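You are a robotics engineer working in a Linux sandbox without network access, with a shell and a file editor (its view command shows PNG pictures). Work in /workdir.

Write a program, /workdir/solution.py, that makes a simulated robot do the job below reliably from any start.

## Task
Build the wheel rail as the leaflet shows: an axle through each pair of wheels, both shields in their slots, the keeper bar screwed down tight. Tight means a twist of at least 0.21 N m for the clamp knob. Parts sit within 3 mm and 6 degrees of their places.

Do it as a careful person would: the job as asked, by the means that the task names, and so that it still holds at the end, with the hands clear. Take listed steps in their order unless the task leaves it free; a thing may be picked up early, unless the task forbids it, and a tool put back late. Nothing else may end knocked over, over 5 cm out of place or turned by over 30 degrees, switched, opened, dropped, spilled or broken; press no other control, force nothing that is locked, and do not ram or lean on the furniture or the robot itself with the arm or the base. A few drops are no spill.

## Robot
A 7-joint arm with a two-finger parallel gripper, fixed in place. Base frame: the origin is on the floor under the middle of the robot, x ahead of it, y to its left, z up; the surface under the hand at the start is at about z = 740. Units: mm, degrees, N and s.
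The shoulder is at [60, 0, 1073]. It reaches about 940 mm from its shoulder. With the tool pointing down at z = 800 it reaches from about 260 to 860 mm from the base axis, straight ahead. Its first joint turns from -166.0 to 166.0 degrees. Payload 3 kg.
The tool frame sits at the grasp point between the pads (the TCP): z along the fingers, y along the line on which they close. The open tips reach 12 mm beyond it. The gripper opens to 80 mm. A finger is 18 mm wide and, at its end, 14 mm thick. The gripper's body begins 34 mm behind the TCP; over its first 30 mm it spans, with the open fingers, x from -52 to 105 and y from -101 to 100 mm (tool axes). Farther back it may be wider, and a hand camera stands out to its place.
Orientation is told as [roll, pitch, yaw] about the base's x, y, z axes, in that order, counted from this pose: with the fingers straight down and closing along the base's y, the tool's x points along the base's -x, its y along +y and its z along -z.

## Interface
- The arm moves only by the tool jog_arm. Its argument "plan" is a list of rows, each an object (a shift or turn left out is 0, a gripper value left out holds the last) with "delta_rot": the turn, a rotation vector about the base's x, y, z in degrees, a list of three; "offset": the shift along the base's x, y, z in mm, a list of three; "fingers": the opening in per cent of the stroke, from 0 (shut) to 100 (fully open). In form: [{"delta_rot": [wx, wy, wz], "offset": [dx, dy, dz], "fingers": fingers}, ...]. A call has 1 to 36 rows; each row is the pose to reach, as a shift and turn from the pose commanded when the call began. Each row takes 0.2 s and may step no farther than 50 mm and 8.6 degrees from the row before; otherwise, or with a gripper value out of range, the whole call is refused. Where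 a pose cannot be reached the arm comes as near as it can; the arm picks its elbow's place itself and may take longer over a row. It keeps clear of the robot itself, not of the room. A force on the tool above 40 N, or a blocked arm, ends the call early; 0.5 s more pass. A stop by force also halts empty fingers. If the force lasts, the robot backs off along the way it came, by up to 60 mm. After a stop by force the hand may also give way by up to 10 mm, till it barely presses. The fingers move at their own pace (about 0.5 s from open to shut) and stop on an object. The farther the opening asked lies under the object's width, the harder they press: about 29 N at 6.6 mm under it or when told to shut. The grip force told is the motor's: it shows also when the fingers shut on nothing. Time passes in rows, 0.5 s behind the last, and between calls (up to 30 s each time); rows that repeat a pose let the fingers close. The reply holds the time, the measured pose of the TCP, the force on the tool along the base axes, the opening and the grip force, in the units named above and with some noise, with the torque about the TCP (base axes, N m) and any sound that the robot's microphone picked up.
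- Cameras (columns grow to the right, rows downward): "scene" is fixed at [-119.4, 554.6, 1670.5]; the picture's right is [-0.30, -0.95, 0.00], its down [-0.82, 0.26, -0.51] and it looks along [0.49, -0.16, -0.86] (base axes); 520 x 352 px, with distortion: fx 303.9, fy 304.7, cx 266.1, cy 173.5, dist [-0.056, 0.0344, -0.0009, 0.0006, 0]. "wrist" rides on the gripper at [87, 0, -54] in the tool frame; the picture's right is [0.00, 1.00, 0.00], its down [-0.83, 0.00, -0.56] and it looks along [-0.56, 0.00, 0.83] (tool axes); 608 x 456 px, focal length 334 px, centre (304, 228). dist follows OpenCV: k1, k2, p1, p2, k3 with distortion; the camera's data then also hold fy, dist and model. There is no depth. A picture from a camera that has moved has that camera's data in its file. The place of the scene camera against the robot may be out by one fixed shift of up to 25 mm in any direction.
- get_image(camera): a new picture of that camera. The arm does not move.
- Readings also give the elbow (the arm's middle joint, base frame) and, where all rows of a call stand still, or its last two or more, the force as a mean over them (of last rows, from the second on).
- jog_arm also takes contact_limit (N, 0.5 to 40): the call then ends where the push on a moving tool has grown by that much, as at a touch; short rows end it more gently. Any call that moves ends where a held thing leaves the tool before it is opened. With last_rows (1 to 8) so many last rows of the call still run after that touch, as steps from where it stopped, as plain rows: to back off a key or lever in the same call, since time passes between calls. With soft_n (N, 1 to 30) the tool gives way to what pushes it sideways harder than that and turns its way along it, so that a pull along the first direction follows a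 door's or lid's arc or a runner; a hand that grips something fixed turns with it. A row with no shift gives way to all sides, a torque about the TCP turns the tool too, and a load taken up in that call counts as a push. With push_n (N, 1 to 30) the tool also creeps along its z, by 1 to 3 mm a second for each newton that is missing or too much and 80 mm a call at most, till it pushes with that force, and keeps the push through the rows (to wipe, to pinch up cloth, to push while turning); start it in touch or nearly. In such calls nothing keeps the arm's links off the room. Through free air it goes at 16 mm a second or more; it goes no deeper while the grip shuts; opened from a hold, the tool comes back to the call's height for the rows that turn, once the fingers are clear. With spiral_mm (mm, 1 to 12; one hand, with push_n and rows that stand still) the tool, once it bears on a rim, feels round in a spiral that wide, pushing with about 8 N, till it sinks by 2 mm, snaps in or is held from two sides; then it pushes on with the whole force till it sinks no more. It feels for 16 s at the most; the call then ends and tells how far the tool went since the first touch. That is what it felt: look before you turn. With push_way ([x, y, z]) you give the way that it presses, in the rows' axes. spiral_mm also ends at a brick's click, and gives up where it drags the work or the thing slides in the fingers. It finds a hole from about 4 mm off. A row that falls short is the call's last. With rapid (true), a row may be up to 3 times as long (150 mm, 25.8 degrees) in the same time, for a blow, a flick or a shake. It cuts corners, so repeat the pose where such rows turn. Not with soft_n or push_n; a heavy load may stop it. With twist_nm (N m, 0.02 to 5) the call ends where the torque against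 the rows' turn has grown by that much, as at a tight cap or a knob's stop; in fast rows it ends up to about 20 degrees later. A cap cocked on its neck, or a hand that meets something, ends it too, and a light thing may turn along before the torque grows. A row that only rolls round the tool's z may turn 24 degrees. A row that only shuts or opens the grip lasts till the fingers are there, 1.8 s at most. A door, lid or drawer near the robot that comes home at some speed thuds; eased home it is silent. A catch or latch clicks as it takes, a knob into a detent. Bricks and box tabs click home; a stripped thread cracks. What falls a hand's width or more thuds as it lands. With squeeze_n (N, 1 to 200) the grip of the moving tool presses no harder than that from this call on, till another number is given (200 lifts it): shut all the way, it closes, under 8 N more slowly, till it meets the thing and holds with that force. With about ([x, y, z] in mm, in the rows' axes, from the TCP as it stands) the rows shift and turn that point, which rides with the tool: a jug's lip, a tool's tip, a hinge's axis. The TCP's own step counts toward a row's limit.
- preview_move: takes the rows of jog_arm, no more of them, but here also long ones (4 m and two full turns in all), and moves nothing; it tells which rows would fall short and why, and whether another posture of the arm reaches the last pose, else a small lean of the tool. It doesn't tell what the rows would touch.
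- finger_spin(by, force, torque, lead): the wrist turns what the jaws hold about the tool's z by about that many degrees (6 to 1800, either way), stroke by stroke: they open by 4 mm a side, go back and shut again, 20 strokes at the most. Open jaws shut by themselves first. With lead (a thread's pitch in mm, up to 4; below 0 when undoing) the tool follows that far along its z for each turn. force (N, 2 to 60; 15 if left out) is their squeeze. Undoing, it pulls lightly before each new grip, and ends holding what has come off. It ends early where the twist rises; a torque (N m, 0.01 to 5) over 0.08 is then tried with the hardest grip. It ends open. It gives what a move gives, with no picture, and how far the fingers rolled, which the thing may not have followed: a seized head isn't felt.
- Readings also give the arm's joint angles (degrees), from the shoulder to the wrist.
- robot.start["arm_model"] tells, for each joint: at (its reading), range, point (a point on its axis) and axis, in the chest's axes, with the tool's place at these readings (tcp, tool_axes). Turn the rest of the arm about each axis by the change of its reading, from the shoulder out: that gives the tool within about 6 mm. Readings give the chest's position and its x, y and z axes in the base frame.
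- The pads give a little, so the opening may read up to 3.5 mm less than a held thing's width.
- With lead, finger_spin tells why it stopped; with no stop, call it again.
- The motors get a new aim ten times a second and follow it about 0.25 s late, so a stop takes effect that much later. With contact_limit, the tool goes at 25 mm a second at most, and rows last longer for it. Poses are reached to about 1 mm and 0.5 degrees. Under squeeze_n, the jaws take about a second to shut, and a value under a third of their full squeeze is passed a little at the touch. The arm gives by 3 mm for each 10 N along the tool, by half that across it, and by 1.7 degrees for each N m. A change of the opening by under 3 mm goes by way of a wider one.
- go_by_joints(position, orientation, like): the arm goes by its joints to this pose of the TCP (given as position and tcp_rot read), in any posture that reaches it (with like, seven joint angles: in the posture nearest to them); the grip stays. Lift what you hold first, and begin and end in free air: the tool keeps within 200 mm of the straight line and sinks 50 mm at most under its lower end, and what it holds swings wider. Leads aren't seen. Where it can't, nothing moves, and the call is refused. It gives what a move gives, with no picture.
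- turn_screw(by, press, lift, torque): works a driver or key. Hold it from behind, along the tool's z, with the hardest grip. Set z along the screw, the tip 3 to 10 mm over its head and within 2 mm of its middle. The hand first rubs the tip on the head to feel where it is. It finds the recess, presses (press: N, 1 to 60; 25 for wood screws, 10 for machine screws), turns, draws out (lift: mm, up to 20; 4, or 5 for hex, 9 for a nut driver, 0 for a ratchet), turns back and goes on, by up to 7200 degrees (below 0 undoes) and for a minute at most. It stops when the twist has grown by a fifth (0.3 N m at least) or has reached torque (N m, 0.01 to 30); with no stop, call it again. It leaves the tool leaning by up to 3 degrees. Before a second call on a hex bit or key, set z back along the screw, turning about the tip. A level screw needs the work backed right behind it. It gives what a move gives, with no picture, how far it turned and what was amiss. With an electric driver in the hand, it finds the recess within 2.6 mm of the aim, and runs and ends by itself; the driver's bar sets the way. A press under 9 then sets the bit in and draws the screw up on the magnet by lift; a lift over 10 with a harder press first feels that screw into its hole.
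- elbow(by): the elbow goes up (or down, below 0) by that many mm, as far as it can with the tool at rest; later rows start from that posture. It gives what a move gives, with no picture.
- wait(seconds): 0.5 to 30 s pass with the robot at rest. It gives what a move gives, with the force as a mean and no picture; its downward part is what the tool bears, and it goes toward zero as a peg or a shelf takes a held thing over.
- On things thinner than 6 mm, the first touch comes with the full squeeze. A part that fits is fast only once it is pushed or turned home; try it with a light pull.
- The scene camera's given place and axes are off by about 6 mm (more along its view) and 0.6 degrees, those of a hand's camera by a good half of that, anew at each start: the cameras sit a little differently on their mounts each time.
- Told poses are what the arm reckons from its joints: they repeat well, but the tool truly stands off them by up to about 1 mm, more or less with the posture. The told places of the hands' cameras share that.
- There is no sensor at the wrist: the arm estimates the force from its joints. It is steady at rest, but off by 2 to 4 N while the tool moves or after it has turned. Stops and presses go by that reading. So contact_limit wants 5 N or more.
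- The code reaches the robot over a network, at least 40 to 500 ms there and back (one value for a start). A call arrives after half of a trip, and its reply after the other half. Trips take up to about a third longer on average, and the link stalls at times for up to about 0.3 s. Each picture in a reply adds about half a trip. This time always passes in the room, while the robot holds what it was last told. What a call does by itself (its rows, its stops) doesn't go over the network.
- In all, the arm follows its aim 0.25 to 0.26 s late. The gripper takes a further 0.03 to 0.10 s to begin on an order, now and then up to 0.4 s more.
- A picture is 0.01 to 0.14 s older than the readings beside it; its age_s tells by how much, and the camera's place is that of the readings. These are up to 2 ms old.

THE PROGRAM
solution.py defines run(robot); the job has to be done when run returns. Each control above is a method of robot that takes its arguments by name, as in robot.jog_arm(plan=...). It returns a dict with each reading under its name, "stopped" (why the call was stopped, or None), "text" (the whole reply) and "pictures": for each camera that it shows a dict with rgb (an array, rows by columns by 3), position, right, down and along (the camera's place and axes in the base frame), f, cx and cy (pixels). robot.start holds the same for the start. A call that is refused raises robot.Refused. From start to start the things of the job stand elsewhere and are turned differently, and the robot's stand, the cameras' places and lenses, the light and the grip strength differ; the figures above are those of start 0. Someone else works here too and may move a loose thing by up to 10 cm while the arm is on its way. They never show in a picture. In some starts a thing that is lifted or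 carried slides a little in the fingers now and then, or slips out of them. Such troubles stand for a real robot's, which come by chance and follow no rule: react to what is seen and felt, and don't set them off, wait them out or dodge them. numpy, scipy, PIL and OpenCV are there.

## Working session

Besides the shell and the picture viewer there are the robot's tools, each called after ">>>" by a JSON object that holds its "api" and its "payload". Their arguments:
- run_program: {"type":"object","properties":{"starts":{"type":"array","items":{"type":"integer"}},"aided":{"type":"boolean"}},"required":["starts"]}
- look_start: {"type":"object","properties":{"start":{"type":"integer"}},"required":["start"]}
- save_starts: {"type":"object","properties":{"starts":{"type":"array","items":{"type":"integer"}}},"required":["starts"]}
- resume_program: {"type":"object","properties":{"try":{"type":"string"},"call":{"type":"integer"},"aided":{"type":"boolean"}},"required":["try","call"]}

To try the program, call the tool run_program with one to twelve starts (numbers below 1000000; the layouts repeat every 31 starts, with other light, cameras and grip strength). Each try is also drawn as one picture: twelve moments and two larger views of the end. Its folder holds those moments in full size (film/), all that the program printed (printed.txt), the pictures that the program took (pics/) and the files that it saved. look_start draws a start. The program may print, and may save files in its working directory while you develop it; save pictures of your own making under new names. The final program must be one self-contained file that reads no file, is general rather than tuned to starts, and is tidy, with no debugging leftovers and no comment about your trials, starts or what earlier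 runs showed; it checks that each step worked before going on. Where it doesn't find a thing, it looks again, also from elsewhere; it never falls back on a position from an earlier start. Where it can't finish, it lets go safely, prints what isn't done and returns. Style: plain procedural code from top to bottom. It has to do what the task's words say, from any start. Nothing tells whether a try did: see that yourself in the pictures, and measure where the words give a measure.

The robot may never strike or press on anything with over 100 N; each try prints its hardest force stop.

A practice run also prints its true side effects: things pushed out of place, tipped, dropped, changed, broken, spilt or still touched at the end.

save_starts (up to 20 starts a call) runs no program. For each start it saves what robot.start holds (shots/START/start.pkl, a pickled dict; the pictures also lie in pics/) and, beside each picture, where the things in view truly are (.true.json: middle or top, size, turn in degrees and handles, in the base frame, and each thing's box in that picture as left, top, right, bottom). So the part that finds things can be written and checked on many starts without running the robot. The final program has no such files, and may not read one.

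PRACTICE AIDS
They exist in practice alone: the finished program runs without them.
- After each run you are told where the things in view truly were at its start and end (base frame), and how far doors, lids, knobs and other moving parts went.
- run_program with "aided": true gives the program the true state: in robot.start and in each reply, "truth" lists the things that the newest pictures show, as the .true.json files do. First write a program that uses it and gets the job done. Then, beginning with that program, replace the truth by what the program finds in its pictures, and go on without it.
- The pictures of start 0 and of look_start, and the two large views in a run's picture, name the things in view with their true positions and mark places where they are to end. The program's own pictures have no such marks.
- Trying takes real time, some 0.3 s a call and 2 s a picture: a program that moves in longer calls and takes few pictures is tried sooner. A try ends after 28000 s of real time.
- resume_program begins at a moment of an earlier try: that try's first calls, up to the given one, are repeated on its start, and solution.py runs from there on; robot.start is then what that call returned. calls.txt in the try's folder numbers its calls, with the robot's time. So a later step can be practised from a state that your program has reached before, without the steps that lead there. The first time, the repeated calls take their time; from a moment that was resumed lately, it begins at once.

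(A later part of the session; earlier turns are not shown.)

```bash
cd /workdir; sed -n 950,1400p solution.py
```

```text
        if over_bench(tool):
            travel(tool, 80)
            views.append(snap())
            views[-1]['fingers'] += bodies(held())
    return views


def marks_of(thing):
    """The thing's own marks, and some on top of each part that it bears."""
    marks = list(SHAPES[thing['kind']]['marks'])
    for part in THINGS:
        if part['on'] is thing and not part['lost']:
            for colour, points in SHAPES[part['kind']]['marks']:
                top = points[points[:, 2] > points[:, 2].max() - 2]
                marks.append((colour, apply(part['pose'], top[::len(top) // 10 + 1]) - 3 * UP))
    return [(colour, np.c_[points[:, :2], 4 * np.round(points[:, 2] / 4)]) for colour, points in marks]


def locate(thing, views):
    """Looks for a lost thing in the views, where it was last seen and wherever its colours show."""
    kind = thing['kind']
    alike = tuple(BOARD_TOPS) if kind == 'leaflet' else ('leaflet', kind)
    yaws = STATE['bearing'] - 180 + np.arange(0, YAW_SPANS.get(kind, 180), 3)
    height = -SHAPES[kind]['low'][2]
    guesses, fits = [thing['pose']], []
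    for score, place in likely_places(marks_of(thing), views, bodies(things(*alike)), STATE['bench'] + height, yaws):
        if score > 0.5:
            if kind in GRIPS:
                place[2, 3] = floor_under(place) + height
            guesses.append(place)
    thing['lost'] = False
    for thing['pose'] in guesses:
        share = fit(thing, views, level(8, 30 if kind == 'knob' else 4))
        colour = colour_share(thing, views)
        if share > 0.3 and colour > 0.5:
            fits.append((share + colour, thing['pose']))
    thing.update({'lost': not fits, 'least share': 0.3})
    thing['pose'] = max(fits, key=lambda result: result[0], default=(0, guesses[0]))[1]


def righted(kind, place):
    """Of the poses in which a part fills the same room, the most upright one."""
    up = place[2, :3]
    if kind == 'wheel':
        return place @ pose(pitch=heading(up[[2, 0]]))
    if kind == 'axle':
        return place @ pose(roll=-heading(up[[2, 1]]))
    return place @ pose(roll=180) if kind == 'shield' and up[2] < 0 else place


def any_way(kind, shift):
    """The spread for a part that may lie in any way: so much at each of its ends."""
    half = (SHAPES[kind]['high'] - SHAPES[kind]['low']) / 2
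    return np.r_[[shift] * 3, np.degrees(shift / np.sqrt(half @ half - half ** 2)).clip(0, 15)]


def free_slots(part):
    """The slots of the part's rack that no other part takes up, the nearest first."""
    rack, slots = RACKS[part['kind']]
    others = [inv(where(the(rack))) @ where(other) for other in things(part['kind'])
              if other is not part and known(other)]
    slots = [slot for slot in slots if all(norm((other - slot)[:3, 3]) > 25 for other in others)]
    return sorted(slots, key=lambda slot: distance_out(where(the(rack)) @ slot))


def laid_down(kind, place, lie):
    """The pose of a part that lies in that way on what is under the place, and its spread."""
    height, up = floor_under(place) - lowest_point([(SHAPES[kind], lie)]), abs(lie[2, :3])
    spread = any_way(kind, 2.5 if kind == 'axle' else 8) * np.r_[1 - up, up].clip(0.05)
    return pose(*place[:2, 3], height, heading(place[:3, 0])) @ lie, spread


def can_rest(part):
    """Whether the part, where it is taken to be, neither floats nor sticks in something."""
    body = bodies([part])
    gap = lowest_point(body) - STATE['bench']
    return gap > -3 and all_clear(body, [part], -2.5) and (gap < 4 or not all_clear(body, [part], 4))


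def sits_in(part, seat, play=3.0):
    """Whether the part's ends and top are within the play of where the seat would have them."""
    size = SHAPES[part['kind']]['high'] * [part['kind'] != 'knob', 0, 1]
    points = grid(both(size[0]), 0, (0, size[2]))
    return any((abs(apply(inv(way) @ where(part), points) - points) < play).all() for way in ways_round(seat))


def with_boss(place, views):
    """Of a knob's two poses with the head there, the one whose boss shows more brass, else the upright one."""
    def brass(way):
        points = apply(way, lathe(2, [(3, 5)], count=6))
        return 2 * way[2, 2] + sum(coloured(view, 'brass', points[in_sight(view, points, [])]).sum() for view in views)

    return max(place, place @ pose(z=33.5, roll=180), key=brass)


def locate_fallen(part, views, seats):
    """Looks for a part that may lie in any way, or in one of the seats. Returns whether two views show it."""
    kind, last = part['kind'], where(part)
    part['lost'] = True
    guesses = [place for score, place in likely_poses(kind, views) if score > 0.35]
    if kind == 'knob':
        guesses += [pose(*apply(place, 17 * UP) - 17 * UP) for place in guesses[:1]]
        guesses = [with_boss(place, views) @ pose(yaw=yaw) for place in guesses for yaw in (0, 20, 40)]
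    nooks = [where(the('frame')) @ nook for nook in NOOKS.get(kind, [])]
    starts = [(place, any_way(kind, 5)) for place in guesses + seats + nooks + [last]]
    starts += [(place, any_way(kind, 2)) for place in guesses[:2]]
    starts += [laid_down(kind, place, lie) for place, lie in product(guesses[:2], LIES[:2])]
    part.update({'lost': False, 'on': None})
    fits = []
    for part['pose'], first in starts:
        for spread in (first, (20, 0.1, 0.1, 0.01, 0.01, 0.01), 0.4 * first):
            share = fit(part, views, spread, part['pose'][:3, :3])
        part['pose'] = righted(kind, part['pose'])
        seated = any(sits_in(part, seat, PLAY[kind]) for seat in seats)
        trust = 1 if seated or can_rest(part) else 0 if kind == 'axle' else 0.63
        score = trust * share * np.sqrt(colour_share(part, views))
        shown = sorted(len(visible_edges(part, view)[0]) for view in views)[-2]
        if score > 0.45 and shown > 15:
            fits.append((score, part['pose']))
    part.update({'pose': max(fits, key=lambda result: result[0], default=(0, last))[1], 'lost': not fits})
    return known(part)


def seek_near(part, place, seats):
    """Looks round the place for a lost part. Returns the views."""
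    rack = the(RACKS[part['kind']][0])
    views = look_around(place)
    for thing in filter(known, things(*BOARD_TOPS, 'keeper')):
        if not thing['placed'] and sum(len(visible_edges(thing, view)[0]) for view in views) > 500:
            measure(thing, views, level(5, 2))
    slots = free_slots(part)
    seats = seats + [where(rack) @ slot for slot in slots]
    if len(views) > 1 and locate_fallen(part, views, seats) and norm((where(part) - place)[:2, 3]) > 60:
        views += look_around(where(part))
        locate_fallen(part, views, seats)
    for slot in slots:
        if known(part) and sits_in(part, where(rack) @ slot, (12, 3, 3)):
            along = (inv(where(rack) @ slot) @ where(part))[0, 3]
            part.update({'on': rack, 'pose': slot @ pose(x=along), 'fallen': False})
    return views


def seek(part, seats):
    """Looks for a part that has fallen or been moved: round its last place, then all over the bench.
    Returns the views that show it."""
    kind, views, tried = part['kind'], [], []
    lose(part)
    for stops in ((), (), SURVEYS[0], (), (), SURVEYS[1], (), (), ()):
        views += survey(stops)
        for score, place in likely_poses(kind, views, tried) if views else [(1, where(part))]:
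            on_bench = (2 * abs(inv(STATE['bench middle']) @ place)[:2, 3] < STATE['bench size']).all()
            if score > 0.25 and 200 < distance_out(place) < 920 and (on_bench or not views):
                tried.append(place)
                close = seek_near(part, place, seats)
                if known(part):
                    return close
                views += close
                break
    raise Blocked(f'the {kind} is nowhere to be seen')


def find(needed, views=()):
    """Finds lost things that stand upright, looking from more and more places till the needed ones are known."""
    views, standing = list(views), [thing for thing in THINGS if not thing['on'] and not thing['fallen']]
    for stops in SURVEYS[bool(views):] + ((),):
        for thing in standing:
            if thing['lost'] and views:
                locate(thing, views)
        missing = [thing['kind'] for thing in needed if not known(thing)]
        if not missing:
            return views
        for thing in standing:
            thing['lost'] |= not views
        views += survey(stops)
    raise Trouble(f'the {missing[0]} is nowhere to be seen')


def map_bench(views):
    """Notes the bench's ends, and bare spots on it: their x and y, and the room round them."""
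    wood = np.uint8(plan_map(views, [uncovered(view, []) for view in views], 'wood', BENCH_Z) > 0.45)
    cells = grid(CELL_XS, CELL_YS, 0).reshape(*wood.shape, 3)
    top = cells[cv2.morphologyEx(wood, cv2.MORPH_OPEN, np.ones((9, 9))) > 0]
    middle, (length, width), yaw = cv2.minAreaRect(np.float32(top[:, :2]))
    STATE['bench middle'] = pose(*middle, yaw=yaw + 90 * (width > length))
    STATE['bench size'], STATE['wood'] = (max(length, width), min(length, width)), wood
    room = CELL * cv2.distanceTransform(wood, cv2.DIST_L2, 3)
    STATE['bare spots'] = np.dstack([cells[..., :2], room])[::7, ::7][room[::7, ::7] > 30]


def place_camera(views):
    """Measures the camera's place on the hand by the open fingers' dark pads, which stay put in all views."""
    views = [dict(view, tool=np.eye(4), fingers=[]) for view in views]
    pads, axes = {'kind': 'open pads', 'pose': np.eye(4), 'on': None}, STATE['mount'][:3, :3]
    steps = [norm(cv2.morphologyEx(view['tones'], cv2.MORPH_GRADIENT, np.ones((3, 3))), axis=2) for view in views]
    steady = np.log(np.percentile(steps, 25, axis=0) + 5)
    light = np.log(np.median([view['rgb'].mean(axis=2) for view in views], axis=0) + 8)
    shifts = grid(np.arange(-13, 13, 0.5), np.arange(-13, 13, 0.5), np.arange(-18, 18)) @ axes.T

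    def mean_at(image, points):
        return np.mean([map_coordinates(image, project(views[0], shifts + point)[0].T[::-1], order=0, mode='nearest')
                        for point in points], axis=0)

    metal, rubber = (grid(8.8, np.outer(SIDES, ys).ravel(), (-5, -1, 3, 8)) for ys in ((50.3, 53), (45.5, 48.3)))
    scores = mean_at(steady, visible_edges(pads, views[0])[0][::2]) + mean_at(light, metal) - mean_at(light, rubber)
    pads['pose'] = pose(*shifts[scores.argmax()])
    for spread in (1.5, 0.8):
        share = fit(pads, views, np.array([0.5, 0.5, 1, 0.001, 0.001, 0.4]) * spread, axes)
        STATE['mount'], pads['pose'] = inv(pads['pose']) @ STATE['mount'], np.eye(4)
    if share < 0.25:
        raise Trouble('the camera does not show the fingers')


def aim_camera():
    """Measures the frame from several sides, and with it how the camera is turned on the hand."""
    frame = the('frame')
    views = [look_down_on(frame, 275)]
    fit(frame, views, level(8, 2))
    for x, y, z, yaw, pitch in ((-70, -20, 135, 25, 0), (90, -30, 120, 90, -15), (60, 0, 135, 180, 0)):
        tool = where(frame) @ pose(x, y, z, yaw, pitch) @ DOWN
        if hand_fits(tool, 80, margin=5):
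            travel(tool)
            views.append(snap())
    for scale in (1, 0.4):
        share = fit(frame, views, level(3 * scale, scale, 2 * scale, 0.03),
                    mount_spread=np.array([0.2, 0.2, 0.2, 1, 1, 1]) * scale)
    if share < 0.35:
        raise Trouble('the frame does not show where it was seen')
    STATE['bench'] = where(frame)[2, 3]


def find_everything():
    """Looks over the bench, calibrates the wrist camera, and finds the frame, the racks and the loose parts."""
    for kind in ('frame', 'wheel tray', 'axle board', 'shield tray', 'leaflet', 'keeper', 'knob', 'knob'):
        add_thing(kind, OUT_OF_SIGHT)
    for kind in ('wheel', 'axle', 'shield'):
        for slot in RACKS[kind][1]:
            add_thing(kind, slot, the(RACKS[kind][0]))
    views = survey(SURVEYS[0])
    balance_colours(views)
    place_camera(views)
    map_bench(views)
    views = find(things(*BOARD_TOPS), views)
    aim_camera()
    for thing in THINGS:
        if known(thing) and not thing['on'] and thing['kind'] != 'frame':
            thing['pose'][2, 3] += STATE['bench'] - BENCH_Z
            loose = thing['kind'] in GRIPS
            fit(thing, views, level(8, 30 if thing['kind'] == 'knob' else 2, 7 if loose else 0.01))


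def look_alikes(thing):
    return [thing['pose'] @ change for change in [pose()] + LOOK_ALIKES.get(thing['kind'], [])]


def measure(thing, views, spread):
    """Measures the thing anew; where it doesn't show, it counts as lost."""
    before = where(thing)
    share = best_fit(thing, look_alikes(thing), views, spread, before[:3, :3])
    grey = thing['kind'] in (*BOARD_TOPS, 'axle')
    if share < thing['least share'] or not grey and colour_share(thing, views) < 0.3:
        set_place(thing, before, thing['on'])
        lose(thing)
        raise Trouble(f"the {thing['kind']} is not where it should be")
    thing['least share'] = np.clip(0.62 * share, 0.3, 0.45) if thing['kind'] in BOARD_TOPS else 0.3

# ---------------------------------------------------------------- taking and setting down

LEANS = (0, 10, -10, 18, -18, 25, -25, 32, -32)
ROCKS = (0, 2, -2, 4, -4, 8, -8, 13, -13, 19, -19)
KNOB_GRIP_Z = 22
# For each part: the width between the fingers, the tool's pose on it, and how unwelcome that grip is.
# From RELAY on, the part cannot be built in with the grip, only stood up within easy reach;
# from LAY on, it can only be laid down there.
RELAY, LAY = 1000, 2000
GRIPS = {
    'wheel': [(20, pose(z=21), 0)]
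    + [(55.5, pose(yaw=90, pitch=lean) @ pose(z=3), RELAY + 2 * abs(lean - 3)) for lean in LEANS + (-40, 55)]
    + [(55.5, pose(yaw=90, pitch=lean) @ pose(z=z), LAY + z) for lean in range(63, 120, 9) for z in (3, 11)],
    'axle': [(7.3, pose(x, pitch=lean), (RELAY + abs(x)) * bool(x or lean))
             for lean in LEANS for x in (0, 12, -12, 24, -24, 36, -36)]
    + [(7.3, pose(x, z=9.3), RELAY + 100 + abs(x)) for x in (0, 30, -30, 41, -41)],
    'shield': [(3.5, pose(z=20), 0), (3.5, pose(z=27), 100)]
    + [(46, pose(x, roll=90) @ pose(z=z), LAY + z + abs(x)) for x in range(-132, 133, 22) for z in (3, 9)],
    'keeper': [(16, pose(z=35), 0), (16, pose(z=42), 200)]
    + [(21, pose(z=30, roll=roll) @ pose(z=5), RELAY) for roll in both(39)]
    + [(16, pose(x, 0, 30, roll=roll) @ pose(z=z), LAY + z + abs(x))
       for x, z, roll in grid(range(-75, 76, 25), (3, 11), (-90, 90, 180))],
    'knob': [(25, pose(z=17, pitch=lean) @ pose(z=KNOB_GRIP_Z - 17), 0) for lean in LEANS]
    + [(25, pose(side * short, 0, KNOB_GRIP_Z, pitch=side * 36), short) for short in (8, 13) for side in SIDES]
    + [(25, pose(z=17, pitch=55) @ pose(z=5), RELAY), (25, pose(z=17, pitch=145) @ pose(z=5), LAY)]
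    + [(23, pose(z=11.5, roll=roll) @ pose(z=z), LAY + z) for z in (2, 8) for roll in both(90)],
}
# How the hand may swing with a grip, and how unwelcome that is: about a round part's axis, or so that
# the part rocks into line.
SWINGS = {
    'wheel': [(pose(pitch=spin), 0) for spin in (8, -8, *range(0, 360, 15))],
    'axle': [(pose(roll=lean), 0) for lean in LEANS],
    'shield': [(pose(roll=rock), 10 * abs(rock)) for rock in ROCKS[:5]]
    + [(pose(roll=flip) @ pose(z=23 - 7.4 / np.cos(np.radians(rock)), roll=rock) @ pose(z=-15.6), 200 + 2 * rock)
       for rock in (0, 12, 24, 36, 45, 52, 58, 64) for flip in (0, 180)],
    'keeper': [(pose(z=25, roll=rock) @ pose(z=-25), 10 * abs(rock)) for rock in ROCKS],
    'knob': [(pose(z=17 + abs(rock) / 9, yaw=yaw, roll=rock) @ pose(z=-17), 10 * np.hypot(yaw, rock))
             for rock in (0, 7, -7, 13, -13, 19, -19) for yaw in (0, 15, -15)],
}
# Where a long part can lie on its side across a rack's ridges, high enough to be taken from aside.
PERCHES = ([('axle board', pose(x, y, yaw=90)) for x in (0, 44, -44) for y in (0, 20, -20)]
           + [('wheel tray', pose(x, y, yaw=90)) for x in both(44) for y in (0, 20, -20, 42, -42, 62, -62)]
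           + [('shield tray', pose(x, y)) for x in (0, 40, -40) for y in both(21)])
# How it is laid there: the keeper as near upright as the hand can lean, so that it topples on from there.
PERCH_LIES = {'shield': [pose(roll=90)], 'keeper': [pose(roll=roll) @ pose(z=-30) for roll in (15, 30, 50, 90, 140)]}


def ways_round(place, step=180):
    return [place @ pose(yaw=yaw) for yaw in range(0, 360, step)]


def lean_of(tool):
    return tilt(tool @ DOWN)


def between_pads(kind, lying, tool, depth):
    """Where across the jaws those edge points of a part lie that are between the pads, up to that depth."""
    x, y, z = apply(inv(tool) @ lying, SHAPES[kind]['edges'][:, 0]).T
    return y[(abs(x) < 9) & (z < depth)]


def best_grip(part, lying, most=np.inf):
    """The handiest grip on the part, as it lies, that the arm reaches and the hand has room for; else None.
    Where the fingertips would meet the floor the grip is lifted, as long as both pads still catch the part."""
    kind, choices = part['kind'], []
    lying = moved(lying, UP * max(0, STATE['bench'] - lowest_point([(SHAPES[kind], lying)])))
    ways = ways_round(lying, 60 if kind == 'knob' else 180)
    for (width, on_part, dislike), (swing, effort), way in product(GRIPS[kind], SWINGS[kind], ways):
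        tool = way @ swing @ on_part @ DOWN
        if dislike + effort < most and lean_of(tool) < 53:
            roll = wrap(heading(-tool[:3, 0]) - heading(tool[:3, 3] - SHOULDER) - 50)
            choices.append((dislike + effort + lean_of(tool) + abs(roll) / 50, width, tool, way, swing))
    margin = 1.1 if part['fallen'] else 0.3
    unsure = kind == 'axle' and part['fallen'] or kind == 'knob' and tilt(lying) > 20
    for cost, width, tool, way, swing in sorted(choices, key=lambda choice: choice[0]):
        span = np.max(2 * abs(between_pads(kind, lying, tool, 12)), initial=width)
        for opening in np.add(max(span - 3, width), (14, 7)) if within_reach(tool) else ():
            lift = max(0, floor_under(tool) + 1.2 - lowest_point(finger_bodies(tool, opening)))
            low = moved(tool, UP * lift)
            above, bite = low @ pose(z=-42 if width > 50 else -22), between_pads(kind, lying, low, 10)
            catches = not lift or lift < 10 + 9 * abs(tool[2, 0]) and all((s * bite > width / 4).any() for s in SIDES)
            closing = np.linspace(span, width, 4) if part['fallen'] else ()
            shuts = catches and all(all_clear(finger_bodies(low, gap), [part], -0.3) for gap in closing)
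            way_in = [low, above] + line(above, raised(above), 40)
            if shuts and all(hand_fits(step, opening, [part], margin) for step in way_in):
                shallow = not len(between_pads(kind, lying, low, 0))
                return {'tool': low, 'above': above, 'opening': opening, 'width': width, 'place': way @ swing,
                        'span': span, 'lying': way, 'final': cost < RELAY and not unsure,
                        'on floor': lift > 0 and kind in ('axle', 'shield') or kind == 'axle' and shallow}
    return None


def plan_grip(part):
    grip = best_grip(part, where(part))
    if grip is None:
        raise Blocked(f"the hand cannot get at the {part['kind']}")
    return grip


def measure_lying(part, views):
    """Measures a part that is to be taken, and first the rack that it lies in."""
    spread = {'knob': (8, 8, 8, 1, 1, 12), 'keeper': (8, 8, 6, 2, 2, 1.5),
              'axle': (3, 0.5, 0.3, 0.001, 0.001, 0.5)}.get(part['kind'], level(4, 2, 0.3))
    if part['on']:
        measure(part['on'], views, level(6, 2))
    elif len(views) == 1:
        spread = level(8, spread[5], 6 * (part['kind'] == 'keeper') + 0.01)
    measure(part, views, any_way(part['kind'], 2.5) if part['fallen'] else spread)


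def take(part, views):
    """Measures the part and grips it. Returns whether the grip will do to build it in.
    A part that is gripped askew is lifted so that it can swing into line; if it does not, it counts as wedged."""
    kind = part['kind']
    if kind in ('shield', 'keeper', 'knob'):
        views = views + [look_down_on(part)]
        measure_lying(part, views)
    grip = plan_grip(part)
    travel(raised(grip['above']), 80 if kind == 'axle' else grip['opening'])
    measure_lying(part, views + [snap()])
    grip = plan_grip(part)
    if norm(turn_between(STATE['aim'], grip['above'])) > 7:
        travel(raised(grip['above']))
    path = line(STATE['aim'], grip['above'], 30) + [grip['above']]
    wary = {'contact_limit': 12} if part['fallen'] else {}
    if follow(path, [grip['opening']] * len(path), **wary):
        feel(moved(grip['tool'], -UP * 3 * grip['on floor']), 9)
    if height_over(grip['tool']) > 2:
        move(raised(grip['above'], TOOL['pose'][2, 3] + 10))
        lose(part)
        raise Trouble(f'the fingers met something on the way to the {kind}')
    off = apply(inv(TOOL['pose']), grip['tool'][:3, 3])
    if grip['width'] > 40:
        set_fingers(0, squeeze_n=7)
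    set_fingers(0, squeeze_n=200)
    skewed = grip['span'] > grip['width'] + 1.5
    if skewed:
        move(moved(STATE['aim'], UP * 32), 3)
    wedged = kind in ('keeper', 'knob') and skewed and grip['width'] + 1 < STATE['opening'] < grip['span'] + 2
    if abs(STATE['opening'] - grip['width']) > 2 and not wedged:
        if skewed and STATE['opening'] > 2:
            feel(grip['tool'])
        set_fingers(grip['opening'])
        lose(part)
        raise Trouble(f'the fingers did not get the {kind}')
    in_fingers = pose(off[0], 0, off[2]) @ inv(grip['tool']) @ grip['lying' if wedged else 'place']
    part.update({'on': TOOL, 'pose': in_fingers, 'width': STATE['opening'], 'fallen': False})
    if kind == 'axle':
        best_fit(part, look_alikes(part), [snap()], (2, 0.6, 0.3, 0.001, 0.3, 0.3), TOOL['pose'][:3, :3])
    move(moved(STATE['aim'], UP * 20), 10)
    return grip['final'] and not wedged


def holding(part, place):
    """The tool's pose with which the held part is at that place."""
    return place @ inv(part['pose'])


def best_way_round(part, place, roll):
    """Of the two equal poses at a place, the one that suits the wrist best; None if there is no room."""
    if not all_clear([(SHAPES[part['kind']], place)], [thing for thing in THINGS if not thing['fallen']], 0):
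        return None
    places = [p for p in ways_round(place) if hand_fits(moved(holding(part, p), UP * 4), part['width'] + 5)]
    return min(places, key=lambda p: abs(tool_numbers(holding(part, p))[3] - roll), default=None)


def measure_held(part, view):
    """Measures how the part sits in the fingers, where it may have slid."""
    spread = {'wheel': (1.2, 0.5, 1.2, 0.3, 3, 0.3) if part['width'] > 50 else (6, 0.5, 4, 0.3, 0.001, 0.3),
              'axle': (0.1, 0.5, 1.5, 0.001, 2, 0.3), 'keeper': (0.01, 0.5, 3, 0.1, 3, 0.2),
              'shield': (0.01, 0.5, 2, 0.1, 6, 0.2), 'knob': (0.05, 0.3, 2, 0.1, 0.1, 0.5)}[part['kind']]
    axes = where(part if part['kind'] == 'knob' else TOOL)[:3, :3]
    gripped = part['pose']
    slid = [moved(gripped, -slide * TOOL['pose'][2, :3]) for slide in (0, 3, 6, 9, 12)]
    share = best_fit(part, slid, [view], spread, axes)
    if share < 0.25:
        part['pose'] = gripped
    return share >= 0.25


def bring_over(part, support, seat, roll=90):
    """Carries the part over a seat, measures it and the support, and returns the tool's goal."""
    place = best_way_round(part, where(support) @ seat, roll)
    if place is None:
        raise Trouble(f"the hand has no room to put the {part['kind']} in")
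    seat = inv(where(support)) @ place
```

```bash
cd /workdir; sed -n 1400,1868p solution.py
```

```text
    seat = inv(where(support)) @ place
    travel(raised(holding(part, place)))
    view = snap()
    if part['kind'] != 'shield' and not measure_held(part, view) and support is the('frame'):
        raise Trouble(f"the {part['kind']} sits askew in the fingers")
    measure(support, [view], level(5, 2))
    return holding(part, where(support) @ seat)


def height_over(goal):
    return (TOOL['pose'] - goal)[2, 3]


def feel_for_rim(goal, rim):
    """Rests the held shield beside its slots, which levels it in the fingers, and returns the
    height over the goal at which it does rest there."""
    beside = goal @ pose(y=5 * np.sign((goal - where(the('frame')))[:3, 3] @ goal[:3, 1]))
    move(moved(beside, UP * (rim + 14)))
    if feel(moved(beside, UP * (rim - 12)), step=2):
        raise Trouble('the shield does not meet the posts')
    rim = height_over(goal)
    move(moved(beside, UP * (rim + 3)))
    return rim


def lower_into(goal, rim, depth, stirs=(0, 1.2, 2, 3)):
    """Lowers the held part to the tool's goal, through an opening whose rim it meets so far above that.
    Before each try it circles by that try's stir, under a light push. Returns whether it got in so deep."""
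    move(moved(goal, UP * (rim + 3)))
    for radius in stirs:
        if radius:
            top = min(height_over(goal) + 1.5, rim)
            follow([moved(goal, radius * min(1, 0.4 + 1.3 * t, 6 - 6 * t) * turn(UP * 1800 * t)[:, 0]
                          + UP * (top - 3.8 * t)) for t in np.linspace(0, 1, 31)], contact_limit=14)
        feel(moved(goal, -UP), step=2 if rim < 25 else 3)
        if height_over(goal) < max(rim - depth, 1.5):
            return True
    return False


def let_go(part, on, room=5):
    set_place(part, where(part), on)
    follow([raised(STATE['aim'], TOOL['pose'][2, 3])] * 3, [None, None, part['width'] + room])


def set_in_rack(part):
    """Puts the held part into the nearest free slot of its rack. Returns whether one took it."""
    kind, roll = part['kind'], tool_numbers(TOOL['pose'])[3]
    rack = the(RACKS[kind][0])
    shifts = (0, 5, -5, 10, -10, 14, -14) if kind == 'axle' else [0]
    slots = [slot @ pose(x) for x in shifts for slot in free_slots(part)]
    places = [(slot, best_way_round(part, where(rack) @ slot, roll)) for slot in slots]
    for slot in [slot for slot, place in places if place is not None and lean_of(holding(part, place)) < 42][:2]:
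        goal = bring_over(part, rack, slot, roll)
        rim = feel_for_rim(goal, 16) if kind == 'shield' else 20
        across = (where(rack) @ slot)[:3, 1] * (1.8 if kind == 'wheel' else 0.9)
        for aside in np.outer((0, 1, -1, 2, -2, 0.5, -0.5), across):
            if lower_into(moved(goal, aside), rim, {'knob': 11, 'shield': 12}.get(kind, 17), [0]):
                let_go(part, rack, 10)
                part['pose'] = slot
                return True
    return False


def free_perches(part):
    """Poses in which the long part rests on a perch, clear of all else."""
    shape = SHAPES[part['kind']]
    for lie, (rack, spot) in product(PERCH_LIES[part['kind']], PERCHES):
        for way, board in product(ways_round(where(the(rack)) @ spot), bodies(things(rack))):
            least = max(20, -lowest_point([(shape, lie)]))
            places = (way @ pose(z=least + z) @ lie for z in np.arange(0, 40, 0.5))
            place = next(place for place in places if not too_near((shape, place), board, -0.2))
            if all_clear([(shape, place)], [part, the(rack)], 5):
                yield place


def resting_places(part):
    """Free places for the held part: standing or lying on the bench. A long part lies on a perch instead."""
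    shape, lies, bare = SHAPES[part['kind']], LIES, STATE['bare spots']
    if part['kind'] in PERCH_LIES:
        lies = lies[:1]
        yield from free_perches(part)
    spots = [pose(x, y) for x, y, _ in bare[np.argsort(
        norm(bare[:, :2] - TOOL['pose'][:2, 3], axis=1) / 20 - bare[:, 2].clip(0, 90))]]
    spots = [spot for spot in spots if 380 < distance_out(spot) < 780 and over_bench(spot @ DOWN, 70)]
    for lie, spot, yaw in product(lies, spots[:80], range(0, 360, 20)):
        place = spot @ pose(z=STATE['bench'] - lowest_point([(shape, lie)]), yaw=yaw) @ lie
        ends = apply(place, grid(np.linspace(-1, 1, 7) * shape['high'][0], 0, 0))
        room = (bare[:, 2] - norm(ends[:, None, :2] - bare[:, :2], axis=2)).max(axis=1).min()
        lean = min(lean_of(holding(part, way)) for way in ways_round(place))
        if room > 20 and lean < 60 and all_clear([(shape, place)], [part], 25):
            yield place


def better_place(part):
    """A place for the held part where it can be had with a better grip, or else with any."""
    for most in (LAY, np.inf):
        for place in resting_places(part):
            place = best_way_round(part, place, tool_numbers(TOOL['pose'])[3])
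            if place is not None and best_grip(part, place, most):
                return place
    raise Trouble(f"there is no place to set the {part['kind']} down")


def set_aside(part):
    """Lays the held part down gently; it is looked for again afterwards, as it may settle."""
    place = better_place(part)
    travel(raised(holding(part, place)))
    measure_held(part, snap())
    goal = holding(part, place)
    move(moved(goal, UP * 30))
    for force in (8, 12):
        if height_over(goal) > 1.5:
            feel(moved(goal, -UP * 4), force, 3)
    let_go(part, None, 10)
    lose(part)


def set_down(part):
    if not set_in_rack(part):
        set_aside(part)
    move(STATE['aim'] @ pose(z=-30))


def slants(tool):
    """The pose, and the same with the hand leant towards the robot and the shut fingers as low."""
    leant = tool_pose(*tool_numbers(tool)[:5], -20)
    return tool, moved(leant, UP * (lowest_point(finger_bodies(tool, 0)) - lowest_point(finger_bodies(leant, 0))))


def pushes(part, way):
    """Poses of the shut fingers just behind the part, from which to push it that way."""
    body = bodies([part])[0]
    middle = np.mean(bounds(body), axis=0)
    behind = pose(*middle[:2], max(middle[2] + 5, floor_under(pose(*middle)) + 13), heading(way))

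    def touches(tool, ahead, margin):
        return any(too_near(finger, body, margin) for finger in finger_bodies(moved(tool, ahead * way), 0))

    for aside, yaw in product((0, 6, -6), range(0, 360, 90)):
        for tool in slants(behind @ pose(y=aside, yaw=yaw) @ DOWN):
            ahead = next(ahead for ahead in range(-10, -300, -3) if not touches(tool, ahead, 3))
            if touches(tool, ahead + 12, -1.5):
                yield moved(tool, ahead * way)


def presses(part):
    """Poses of the shut fingers on top of the part, from which to drag it."""
    lying, shape = where(part), SHAPES[part['kind']]
    points = apply(lying, shape['edges'][:, 0])
    top = pose(*points.mean(axis=0)[:2], points[:, 2].max() + 11, heading(lying[:3, 0]))
    for x, y, yaw in product((0, 0.5, -0.5), (0, 7, -7), range(0, 360, 30)):
        yield top @ pose(x * shape['high'][0], y, yaw=yaw) @ DOWN


def shoves(part):
    """Ways to bring the part to where it can be gripped, the safest first: the shut fingers' pose,
    their shift, and whether they press on it."""
    kind, lying = part['kind'], where(part)
    flat = pose(roll=90 * round(heading(lying[2, 2:0:-1]) / 90))
    ways = [way[:3, 0] for way in ways_round(pose(yaw=heading(lying[:3, 0])), 15)]
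    for (pressing, room), distance, way in product(((False, 3), (True, 3), (False, 1), (True, 0.3)),
                                                   (25, 45, 80, 115, 150), ways):
        shifts = np.outer(np.linspace(0, distance, distance // 15 + 3), way)
        places = [moved(lying, shift) for shift in shifts[1:]]
        if all_clear([(SHAPES[kind], place) for place in places], [part], -0.5 if room > 1 else -2.5):
            for tool in presses(part) if pressing else pushes(part, way):
                if all(hand_fits(moved(tool, shift + UP * (room - 1)), 0, [part], room) for shift in shifts):
                    if all(best_grip(part, laid_down(kind, p, flat)[0]) or best_grip(part, p) for p in places[-2:]):
                        yield tool, shifts[-1], pressing
                    break


def shove_free(part):
    """Pushes or drags a part that is hemmed in out into the open, each time in another way."""
    part['shoves'] += 1
    choices = list(islice(shoves(part), part['shoves']))
    if not choices:
        raise Blocked(f"the hand cannot get at the {part['kind']}")
    tool, shift, pressing = choices[-1]
    approach(moved(tool, UP * 5 * pressing), 0)
    lose(part)
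    if not pressing:
        feel(moved(tool, shift * (1 + 4 / norm(shift))), 12)
    elif not feel(moved(tool, -UP * 23), step=2) and abs(height_over(tool)) < 4:
        move(moved(STATE['aim'], -UP * 3))
        feel(moved(STATE['aim'], shift), 20)


# ---------------------------------------------------------------- wheels, shields and keeper

def leave_in_frame(part, room=5):
    part['placed'] = True
    let_go(part, the('frame'), room)


def put_wheel(wheel, seat):
    if not lower_into(bring_over(wheel, the('frame'), seat @ pose(z=1.5)), 33, 24):
        raise Trouble('the wheel does not go into its cradle')
    leave_in_frame(wheel)


def put_shield(shield, seat):
    """The ribs stop the fingers, so the shield slides the last bit by itself."""
    goal = bring_over(shield, the('frame'), seat @ pose(z=8.5))
    if not lower_into(goal, feel_for_rim(goal, 19.9), 17, (1.8, 1.2, 2, 3)):
        raise Trouble('the shield does not go into its slots')
    leave_in_frame(shield)


def put_keeper(keeper, seat):
    """The keeper hides most of the frame. The wheels stop the fingers, so it slides the last bit by itself."""
    the('frame')['least share'] = 0.2
    if not lower_into(bring_over(keeper, the('frame'), seat @ pose(z=8)), 7.3, 4, (1.5, 1.2, 2, 3)):
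        raise Trouble('the keeper does not go over the studs')
    leave_in_frame(keeper, 3.5)


def check_seated(part, seat):
    """Looks whether the part sits in its seat; if not, it is to be taken again."""
    kind = part['kind']
    if kind == 'wheel' and norm((STATE['aim'] - where(part))[:2, 3]) < 10:
        move(raised(STATE['aim']))
        view = snap()
    else:
        view = look_down_on(the('frame'), 275)
    part['pose'] = seat
    measure(the('frame'), [view], level(5, 2))
    measure(part, [view], level(4, 2, 4) if kind == 'wheel' else (2, 2, 4, 0.5, 1, 0.5))
    if not sits_in(part, where(the('frame')) @ seat, PLAY[kind]):
        lose(part)
        raise Trouble(f'the {kind} is not in its seat')
    part['pose'] = seat


# ---------------------------------------------------------------- axles

# Shifts sideways and upwards for an axle that catches, and how far from its seat the fingers meet the outer rib.
NUDGES = ((0, 0), (0, -1), (1.2, 0), (-1.2, 0), (0, 1), (2.4, -0.5), (-2.4, -0.5), (0, -2), (0, 2))
RIB_STOP = 50
AXLE_SEATS = [pose(x, 0, 44.4, yaw=-90) for x in STATIONS]


def plan_axle(axle, seat):
    """Where the axle starts, in the frame's axes: from either side, its tail lifted if need be."""
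    frame = where(the('frame'))
    for lift, home in product((0, 3, 5), ways_round(seat)):
        start = home @ pose(x=34, pitch=-lift) @ pose(x=46)
        place = best_way_round(axle, frame @ start, 0)
        if place is not None and all_clear([(SHAPES['axle'], place)], things('frame', 'wheel', 'axle'), 1):
            return inv(frame) @ place, lift
    raise Trouble('there is no room beside the frame to push the axle in')


def axle_home(axle, seat):
    """The axle's seat, with its x towards the side that the axle comes from."""
    return max(ways_round(where(the('frame')) @ seat), key=lambda home: (inv(home) @ where(axle))[0, 3])


def slide_axle(axle, home, lift=0):
    """Slides the held axle in till the fingers are at the rib, shifting it a little where it catches.
    Returns whether it went in."""
    start = STATE['aim']
    flat = moved(start, 0, home[:3, 1] * lift)
    on_axle = apply(flat, axle['pose'][:3, 3] * [0, 1, 1])
    end = moved(flat, apply(home, (RIB_STOP, 0, 0)) - on_axle)
    for aside, up in NUDGES:
        nudge = home[:3, 1] * aside + UP * up
        if lift:
            feel(moved(start, nudge - home[:3, 0] * 12), 12)
        feel(moved(end, nudge), 12)
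        short = (TOOL['pose'] - end)[:3, 3] @ home[:3, 0]
        if short < 3:
            return True
        move(start if lift else moved(end, home[:3, 0] * (short + 5)), 5)
    return False


def put_axle(axle, seat):
    """Slides the axle in from the side, through the first wheel of its pair."""
    gripped, (start, lift) = axle['pose'], plan_axle(axle, seat)
    goal = bring_over(axle, the('frame'), start, 0)
    if not sits_in(axle, TOOL['pose'] @ gripped, 2):
        raise Trouble('the axle has slid in the fingers')
    move(moved(goal, UP * 13))
    feel(goal)
    if not slide_axle(axle, axle_home(axle, seat), lift):
        move(goal, 5)
        raise Trouble('the axle does not go into the first wheel')
    leave_in_frame(axle, 8)


def push_axle_home(axle, seat):
    """Takes the axle by its tail to lead it through the second wheel, then pushes on its end."""
    home = axle_home(axle, seat)
    facing = min((way @ DOWN for way in ways_round(home)), key=lambda tool: (
        not hand_fits(moved(tool, home[:3, 0] * 75), 15, [axle]), norm(turn_between(STATE['aim'], tool))))

    def at(distance, up=0):
        return moved(facing, home[:3, 0] * distance + UP * up)

    def out(place):
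        return (inv(home) @ place)[0, 3]

    tail = out(where(axle)) + 46
    approach(at(max(tail - 14, RIB_STOP)), 15)
    if tail > 70:
        set_fingers(0)
        if abs(STATE['opening'] - axle['width']) > 2:
            lose(axle)
            raise Trouble("the fingers did not get the axle's tail")
        axle['on'], axle['pose'] = TOOL, inv(at(tail - 14)) @ home @ pose(x=tail - 46)
        if not slide_axle(axle, home):
            axle['placed'] = False
            move(at(113), 5)
            raise Trouble('the axle does not go into the second wheel')
        let_go(axle, the('frame'), 8)
    move(at(out(where(axle)) + 60))
    set_fingers(0)
    feel(at(54.8, 2), 15)
    short = out(TOOL['pose']) - 54.8
    set_place(axle, home @ pose(x=short), the('frame'))
    move(at(59 + short, 2))
    if short > 1.5:
        raise Trouble('the axle does not go home')


def check_axles(side):
    """Pushes home any axle that a knock has shifted out to that side, into the way of the shield."""
    view = look_down_on(the('frame'), 275)
    measure(the('frame'), [view], level(5, 2))
    for axle in things('axle'):
        seat = min(AXLE_SEATS, key=lambda seat: norm((seat - axle['pose'])[:3, 3]))
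        best_fit(axle, [pose(y=side * out) @ seat for out in range(0, 21, 4)], [view],
                 (3, 0.5, 0.5, 0.01, 0.01, 0.01), where(axle)[:3, :3])
        if side * axle['pose'][1, 3] > 1.5:
            push_axle_home(axle, seat)


# ---------------------------------------------------------------- knobs

THREAD_PITCH = 1.0
THREAD_LENGTH = 6.1


def put_knob(knob, seat):
    """Sets the knob on its stud and starts the thread with a sixth of a turn."""
    goal = bring_over(knob, the('frame'), seat @ pose(z=THREAD_LENGTH, yaw=30), 120)
    if not lower_into(moved(goal, -UP * THREAD_LENGTH), 5.2 + THREAD_LENGTH, 2.7):
        raise Trouble('the knob does not go onto its stud')
    place = STATE['aim'] @ knob['pose']
    stroke = [holding(knob, place @ pose(yaw=-angle)) for angle in np.linspace(7.5, 60, 8)]
    knob['strokes'] = 0
    if all(hand_fits(moved(tool, UP * 4), knob['width']) for tool in stroke):
        follow(stroke)
        knob['strokes'] = 1
    leave_in_frame(knob, 12)


def tighten_knob(knob, seat):
    """Turns the knob home in sixths of a turn, as wider strokes would meet the keeper's leg.
    It is tight when it stands against the full grip, so that its lobes force the jaws apart."""
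    tools = [place @ DOWN for place in ways_round(where(the('frame')) @ seat @ pose(z=KNOB_GRIP_Z, yaw=30))]
    start = min(tools, key=lambda tool: abs(tool_numbers(tool)[3] - 120))

    def at(*angles):
        gap = max(0, THREAD_LENGTH - THREAD_PITCH * knob['strokes'] / 6)
        return [moved(start, UP * gap, -UP * angle) for angle in angles]

    new_grip, openings = (60, 60, 40, 20, 0, 0, 0), [None] + [37] * 5 + [0]
    approach(at(60)[0], 37)
    while knob['strokes'] + 3 <= 6 * (THREAD_LENGTH - 0.8) / THREAD_PITCH:
        knob['strokes'] += 3
        follow(3 * at(*new_grip, 20, 40, 60), 3 * (openings + [0] * 3))
        if abs(STATE['opening'] - knob['width']) > 1.2:
            break
    tight = False
    while not tight and knob['strokes'] < 70 and STATE['opening'] > 20:
        knob['strokes'] += 1
        follow(at(*new_grip), openings)
        for angle in (20, 40, 60):
            before = STATE['opening']
            follow(at(angle - 13, angle - 6, angle))
            tight = STATE['opening'] > max(before + 0.4, knob['width'] + 1.2)
            if tight:
                break
    let_go(knob, the('frame'), 12)
    knob['pose'] = seat
    view = look_down_on(knob, 200)
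    measure(the('frame'), [view], level(5, 2))
    measure(knob, [view], level(1.5, 12, 7))
    if not tight:
        knob.update({'strokes': 40, 'placed': (knob['pose'] - seat)[2, 3] < THREAD_LENGTH - 1})
        raise Trouble('the knob does not get tight')


# ---------------------------------------------------------------- the job

# In the leaflet's order: the part, its seat in the frame, how it is put there, and how that is finished or checked.
STEPS = ([('wheel', pose(x, y, 43.3), put_wheel, check_seated) for x in STATIONS for y in (19.8, -19.8)]
         + [('axle', seat, put_axle, push_axle_home) for seat in AXLE_SEATS]
         + [('shield', pose(0, y, 35), put_shield, check_seated) for y in (50.55, -50.55)]
         + [('keeper', pose(z=28.7), put_keeper, check_seated)]
         + [('knob', pose(x, 0, 33.2), put_knob, tighten_knob) for x in both(STUD_X)])


def do_step(robot, kind, seat, put, finish):
    """Builds one part in, going on after any trouble from the state that it left. Returns whether it is in."""
    frame, rack = the('frame'), the(RACKS[kind][0])
    first = where(frame)[:3, 3] if kind == 'shield' else SHOULDER
    parts = 2 * sorted((thing for thing in things(kind) if not thing['placed']),
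                       key=lambda thing: (not known(thing), norm(where(thing)[:3, 3] - first)))
    for attempt in range(12):
        part = parts[0]
        try:
            find([frame, rack])
            if held() and (kind in ('axle', 'shield') or attempt % 2 == 0):
                set_down(part)
                if kind == 'shield':
                    check_axles(np.sign(seat[1, 3]))
            views = seek(part, [where(frame) @ seat]) if part['lost'] or part['fallen'] else []
            if views and sits_in(part, where(frame) @ seat, PLAY[kind]):
                set_place(part, where(part), frame)
                part.update({'placed': True, 'fallen': False})
            if part['fallen'] and not best_grip(part, where(part)):
                if len(parts) > parts.count(part) > 1 and not too_near(*bodies([part, frame]), 25):
                    raise Blocked(f'the {kind} is hemmed in')
                shove_free(part)
                continue
            if not part['placed']:
                if not held() and not take(part, views):
                    set_down(part)
                    continue
                put(part, seat)
            finish(part, seat)
            return True
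        except (Trouble, robot.Refused) as trouble:
            print(f'Trouble: {trouble}.')
            if isinstance(trouble, Blocked) and not held() and not part['placed']:
                parts.remove(part)
            if not parts or STATE['mishaps'] > 5:
                break
    return False


def clear_hand(robot):
    """Sets down what the hand may hold, and lifts it clear of the work."""
    for part in held():
        try:
            set_down(part)
        except (Trouble, robot.Refused):
            set_place(part, where(part), None)
            feel(moved(STATE['aim'], UP * (STATE['bench'] - STATE['aim'][2, 3])))
            set_fingers(part['width'] + 10)
    move(raised(STATE['aim'], 960))


def run(robot):
    done = 0
    try:
        begin(robot)
        find_everything()
        while done < len(STEPS) and do_step(robot, *STEPS[done]):
            done += 1
        clear_hand(robot)
    except (Trouble, robot.Refused) as trouble:
        print(f'Trouble: {trouble}.')
    missing = [step[0] for step in STEPS[done:]]
    print('Not built in: ' + ', '.join(missing) if missing else 'The wheel rail is built.')
```

```bash
cd /workdir; cat dev/t_seek2.py; cat dev/build.py; nproc; cat /tmp/seekB.txt | head -40 | cut -c1-200; echo; cat /tmp/seekO.txt | cut -c1-200
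```

```text
exec(open('dev/lib.py').read())
import re
cases=[]
for run in sorted(glob.glob('runs/02[2-9]_*')+glob.glob('runs/0[3-9]*')):
    if not os.path.exists(run+'/log.txt'): continue
    pics=[]
    for l in open(run+'/log.txt'):
        m=re.search(r'pic (\d+)',l)
        if m: pics.append(int(m[1]))
        m=re.search(r'sought (\w+) True \[(.*)\]',l)
        if m:
            v=list(map(float,m[2].split()))
            if (not cases or norm(np.subtract(cases[-1][3][:3],v[:3]))>25) and v[0]<950: cases.append((run[5:],pics[-3:],m[1],v))
cases+=[('023_start11',[59,60,61],'axle',[447,437,763,0,0,0]),('030_start1',[73,74,75],'shield',[375,398,742,90,0,-45]),('030_start2',[71,72,73],'shield',[449,364,742,90,0,-40]),
('030_start7',[61,62,63],'axle',[597,328,744,0,0,19]),('030_start7',[53,54,55],'axle',[590,325,744,0,0,7]),('030_start12',[58,59,60],'axle',[830,358,744,0,0,-133]),('030_start15',[43,44,45],'axle',[687,361,744,0,0,-125])]
cases=[c for c in cases if c[0]!='036_start5' or c[2]!='knob']+[('036_start5',[176,177,178],'knob',[402,332,758,90,0,0]),('036_start5',[152,153,154],'knob',[490,480,790,0,0,0])]
cases=[c for c in cases if c[2] in sys.argv[1:]]
log=lambda *a:0
out=[]
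for k,(run,ns,kind,v) in enumerate(cases):
    try: vs=[load(run,n) for n in ns]; full(run,ns[-1])
    except Exception as e: continue
    part=min([t for t in things(kind) if not t['placed']],key=lambda t:(not t['lost'] and not t['fallen'],norm(where(t)[:3,3]-v[:3])));lose(part);part['on']=None;part['pose']=OUT_OF_SIGHT
    t=time.time();ok=locate_fallen(part,vs,[]); d=norm(where(part)[:3,3]-v[:3])
    out.append(int(d) if ok else -1)
    if not ok or d>3: print(run,ns[-1],kind,sum(project(w,[v[:3]])[1][0] for w in vs),np.round(v).astype(int),ps(where(part)).round().astype(int) if ok else None)
print(out,round(time.time()-t,1))
import glob,sys,re
final='final' in sys.argv
s=''.join(open(f).read() for f in sorted(glob.glob('/workdir/src/*.py')) if not(final and 'z_dev' in f))
if final: s=''.join(l for l in s.splitlines(True) if '#DEV' not in l)
for a in sys.argv[1:]:
    if a.endswith('.py'): s+=open(a).read()
open('/workdir/solution.py','w').write(s);compile(s,'s','exec');print(len(s.splitlines()))
2
023_start11 81 axle 3 [ 447  420  753    0    9 -132] [ 432  439  753    0   10 -130]
023_start24 144 axle 3 [362 430 744   0   2 -38] None
030_start7 55 axle 3 [ 593  322  753    0  -18 -169] [ 592  325  743    0    0 -173]
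030_start8 45 axle 3 [580 351 749   0  -6  32] [ 581  346  743    0    0 -151]
031_start2 83 axle 3 [-331 1040  752    0  -15    7] None
034_start1 88 axle 3 [769 239 757   0  -1 130] None
034_start1 97 axle 3 [788 217 763   0   5 126] [810 177 756   0   5 -53]
034_start1 111 axle 3 [832 189 750   0  -6 153] None
034_start3 99 axle 3 [559 211 753   0   1 120] [ 536  222  765    0    0 -135]
034_start9 96 axle 3 [ 749 -338  750    0    0   71] [ 755 -340  752    0    0 -109]
036_start26 84 axle 3 [ 747  203  755    0  -19 -134] None
036_start7 78 axle 3 [570 349 744   0   1  77] [ 572  353  741    0    1 -102]
038_start0 90 axle 3 [ 320  460  744    0    0 -119] None
038_start23 19 axle 3 [342 568 774   0 -26  47] [333 558 768   0 -25  47]
038_start25 76 axle 3 [324 544 756   0  -2  36] [323 545 753   0  -6  34]
039_start124 104 axle 3 [575 259 751   0  -1 116] [576 259 754   0   1 117]
040_start124 42 axle 3 [608 513 743   0   2 -60] [609 517 746   0   0 -60]
040_start126 75 axle 3 [ 574  378  793    0    0 -127] None
040_start126 120 axle 3 [ 575  378  793    0    0 -128] None
040_start137 87 axle 3 [764 299 744   0   2  64] [635 372 793   0   0  43]
040_start137 101 axle 3 [596 421 805   0  -1 131] [635 371 793   0   0  43]
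045_start0 118 axle 3 [468 332 742   0   0 143] None
045_start26 52 axle 3 [649 222 764   0   0  46] [646 225 751   0   0  45]
045_start26 119 axle 2 [418 291 759   0   1 132] [426 284 773   0   0 -48]
045_start26 137 axle 3 [331 394 748   0   0 132] None
045_start26 146 axle 3 [424 290 748   0   0 -48] None
045_start26 169 axle 3 [328 398 748   0   0 -48] None
045_start8 123 axle 3 [492 524 756   0   0 123] None
023_start11 61 axle 3 [447 437 763   0   0   0] [ 449  440  766    0   29 -124]
030_start12 60 axle 1 [ 830  358  744    0    0 -133] None
[0, 23, 0, 0, 0, 0, -1, 0, 1, 1, 0, 2, 10, 8, 0, 0, 0, 0, 1, 0, 0, -1, 0, 0, 1, 1, 0, -1, 45, -1, 1, 2, 0, 1, 0, 1, 1, 0, 28, 1, 0, 1, 6, 1, 0, 0, 2, 1, 0, 0, -1, 0, 0, 0, 4, 0, -1, 0, 0, 0, 15, 0, 3,

030_start7 55 axle 3 [ 593  322  753    0  -18 -169] [ 592  325  743    0    0 -173]
030_start8 45 axle 3 [580 351 749   0  -6  32] [581 346 744   0   0  29]
031_start2 83 axle 3 [-331 1040  752    0  -15    7] None
034_start1 88 axle 3 [769 239 757   0  -1 130] None
034_start1 97 axle 3 [788 217 763   0   5 126] [810 177 756   0   5 -53]
034_start1 111 axle 3 [832 189 750   0  -6 153] None
034_start9 96 axle 3 [ 749 -338  750    0    0   71] [ 755 -340  752    0    0 -109]
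036_start26 84 axle 3 [ 747  203  755    0  -19 -134] None
036_start5 61 axle 3 [649 248 744   0   0  39] [649 248 752   0   9  39]
036_start7 78 axle 3 [570 349 744   0   1  77] [ 572  353  741    0    1 -102]
038_start0 90 axle 3 [ 320  460  744    0    0 -119] None
038_start23 19 axle 3 [342 568 774   0 -26  47] [333 558 768   0 -25  47]
038_start25 76 axle 3 [324 544 756   0  -2  36] [327 548 752   0  -1  33]
040_start124 42 axle 3 [608 513 743   0   2 -60] [609 517 746   0   0 -60]
040_start126 75 axle 3 [ 574  378  793    0    0 -127] None
040_start126 120 axle 3 [ 575  378  793    0    0 -128] None
040_start137 87 axle 3 [764 299 744   0   2  64] [635 372 793   0   0  43]
040_start137 101 axle 3 [596 421 805   0  -1 131] [635 371 792   0   0  43]
045_start0 118 axle 3 [468 332 742   0   0 143] None
045_start26 52 axle 3 [649 222 764   0   0  46] [646 225 751   0   0  45]
045_start26 119 axle 2 [418 291 759   0   1 132] [426 287 748   0   0 -48]
045_start26 137 axle 3 [331 394 748   0   0 132] None
045_start26 146 axle 3 [424 290 748   0   0 -48] None
045_start26 169 axle 3 [328 398 748   0   0 -48] None
045_start8 123 axle 3 [492 524 756   0   0 123] None
023_start11 61 axle 3 [447 437 763   0   0   0] [ 449  440  766    0   29 -124]
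030_start12 60 axle 1 [ 830  358  744    0    0 -133] None
[0, 0, 0, 0, 0, 0, 0, 0, 1, 1, 0, 2, 10, 7, 0, 0, 0, 0, 1, 0, 0, -1, 0, 0, 1, 1, 0, -1, 45, -1, 1, 2, 0, 1, 0, 1, 1, 0, 2, 1, 0, 2, 6, 1, 0, 0, 2, 1, 0, 0, -1, 8, 0, 0, 4, 0, -1, 0, 0, 0, 15, 1, 6, 0,
```

```bash
cd /workdir; head -20 dev/lib.py; grep -n "~colours(view)\['red'\]" src/*.py; cp -r src /tmp/src046; sed -i "/free \*= ~colours(view)\['red'\]/d" src/b_vision.py; grep -n "~colours(view)\['red'\]" src/*.py; (OMP_NUM_THREADS=1 nohup python -u dev/t_seek2.py axle > /tmp/seekC.txt 2>&1 &) ; sleep 560; tail -3 /tmp/seekC.txt
```

```text
import pickle,time,glob,sys
t0=time.time()
for f in sorted(glob.glob('/workdir/src/[a-y]_*.py')): exec(compile(open(f).read(),f,'exec'))
np.set_printoptions(precision=2,suppress=True,linewidth=170)
def old(path,corr=True):
    d=pickle.load(open(path,'rb'));p=d['pic']
    N=np.eye(4);a=np.radians(34.2);N[:3,:3]=np.array([[0,1,0],[-np.cos(a),0,-np.sin(a)],[-np.sin(a),0,np.cos(a)]]).T;N[:3,3]=86.6,0,-53.6
    T=np.eye(4);T[:3,:3]=Rotation.from_matrix(np.array([p['right'],p['down'],p['along']]).T).as_matrix()@N[:3,:3].T;T[:3,3]=d['p']
    STATE.setdefault('mount',N@moved(np.eye(4),[-1.66,2.92,-.46],[.34,.1,-.09]) if corr else N);STATE.setdefault('finger margin',1 if corr else 5)
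    v=make_view(p,T,d['opening']);v['truth']=d['truth'];return v
def ps(m): return np.r_[m[:3,3],Rotation.from_matrix(m[:3,:3]).as_euler('xyz',degrees=True)]
def draw(view,things=None,sc=2,crop=None,fingers=False):
    im=cv2.resize((255*(view['rgb'][:,:,::-1]/255)**.75).astype('B'),None,fx=sc,fy=sc,interpolation=cv2.INTER_CUBIC)
    px=[visible_edges(t,view)[1] for t in (THINGS if things is None else things)]
    if fingers:
        for s,p in view['fingers']:
            P=apply(p,s['edges'][:,0]);px.append(project(view,P[~hidden(P,camera(view)[:3,3],view['fingers'])])[0])
    for x,y in np.vstack(px+[np.zeros((0,2))]): cv2.circle(im,(int((x+.5)*sc),int((y+.5)*sc)),int(sc>=2),(255,0,255),-1)
    im=im[::-1,::-1]
    if crop: im=im[int(crop[1]*sc):int(crop[3]*sc),int(crop[0]*sc):int(crop[2]*sc)]
src/b_vision.py:224:        free *= ~colours(view)['red']
040_start137 87 axle 3 [764 299 744   0   2  64] [635 372 793   0   0  43]
040_start137 101 axle 3 [596 421 805   0  -1 131] [635 371 793   0   0  43]
045_start0 118 axle 3 [468 332 742   0   0 143] None
```

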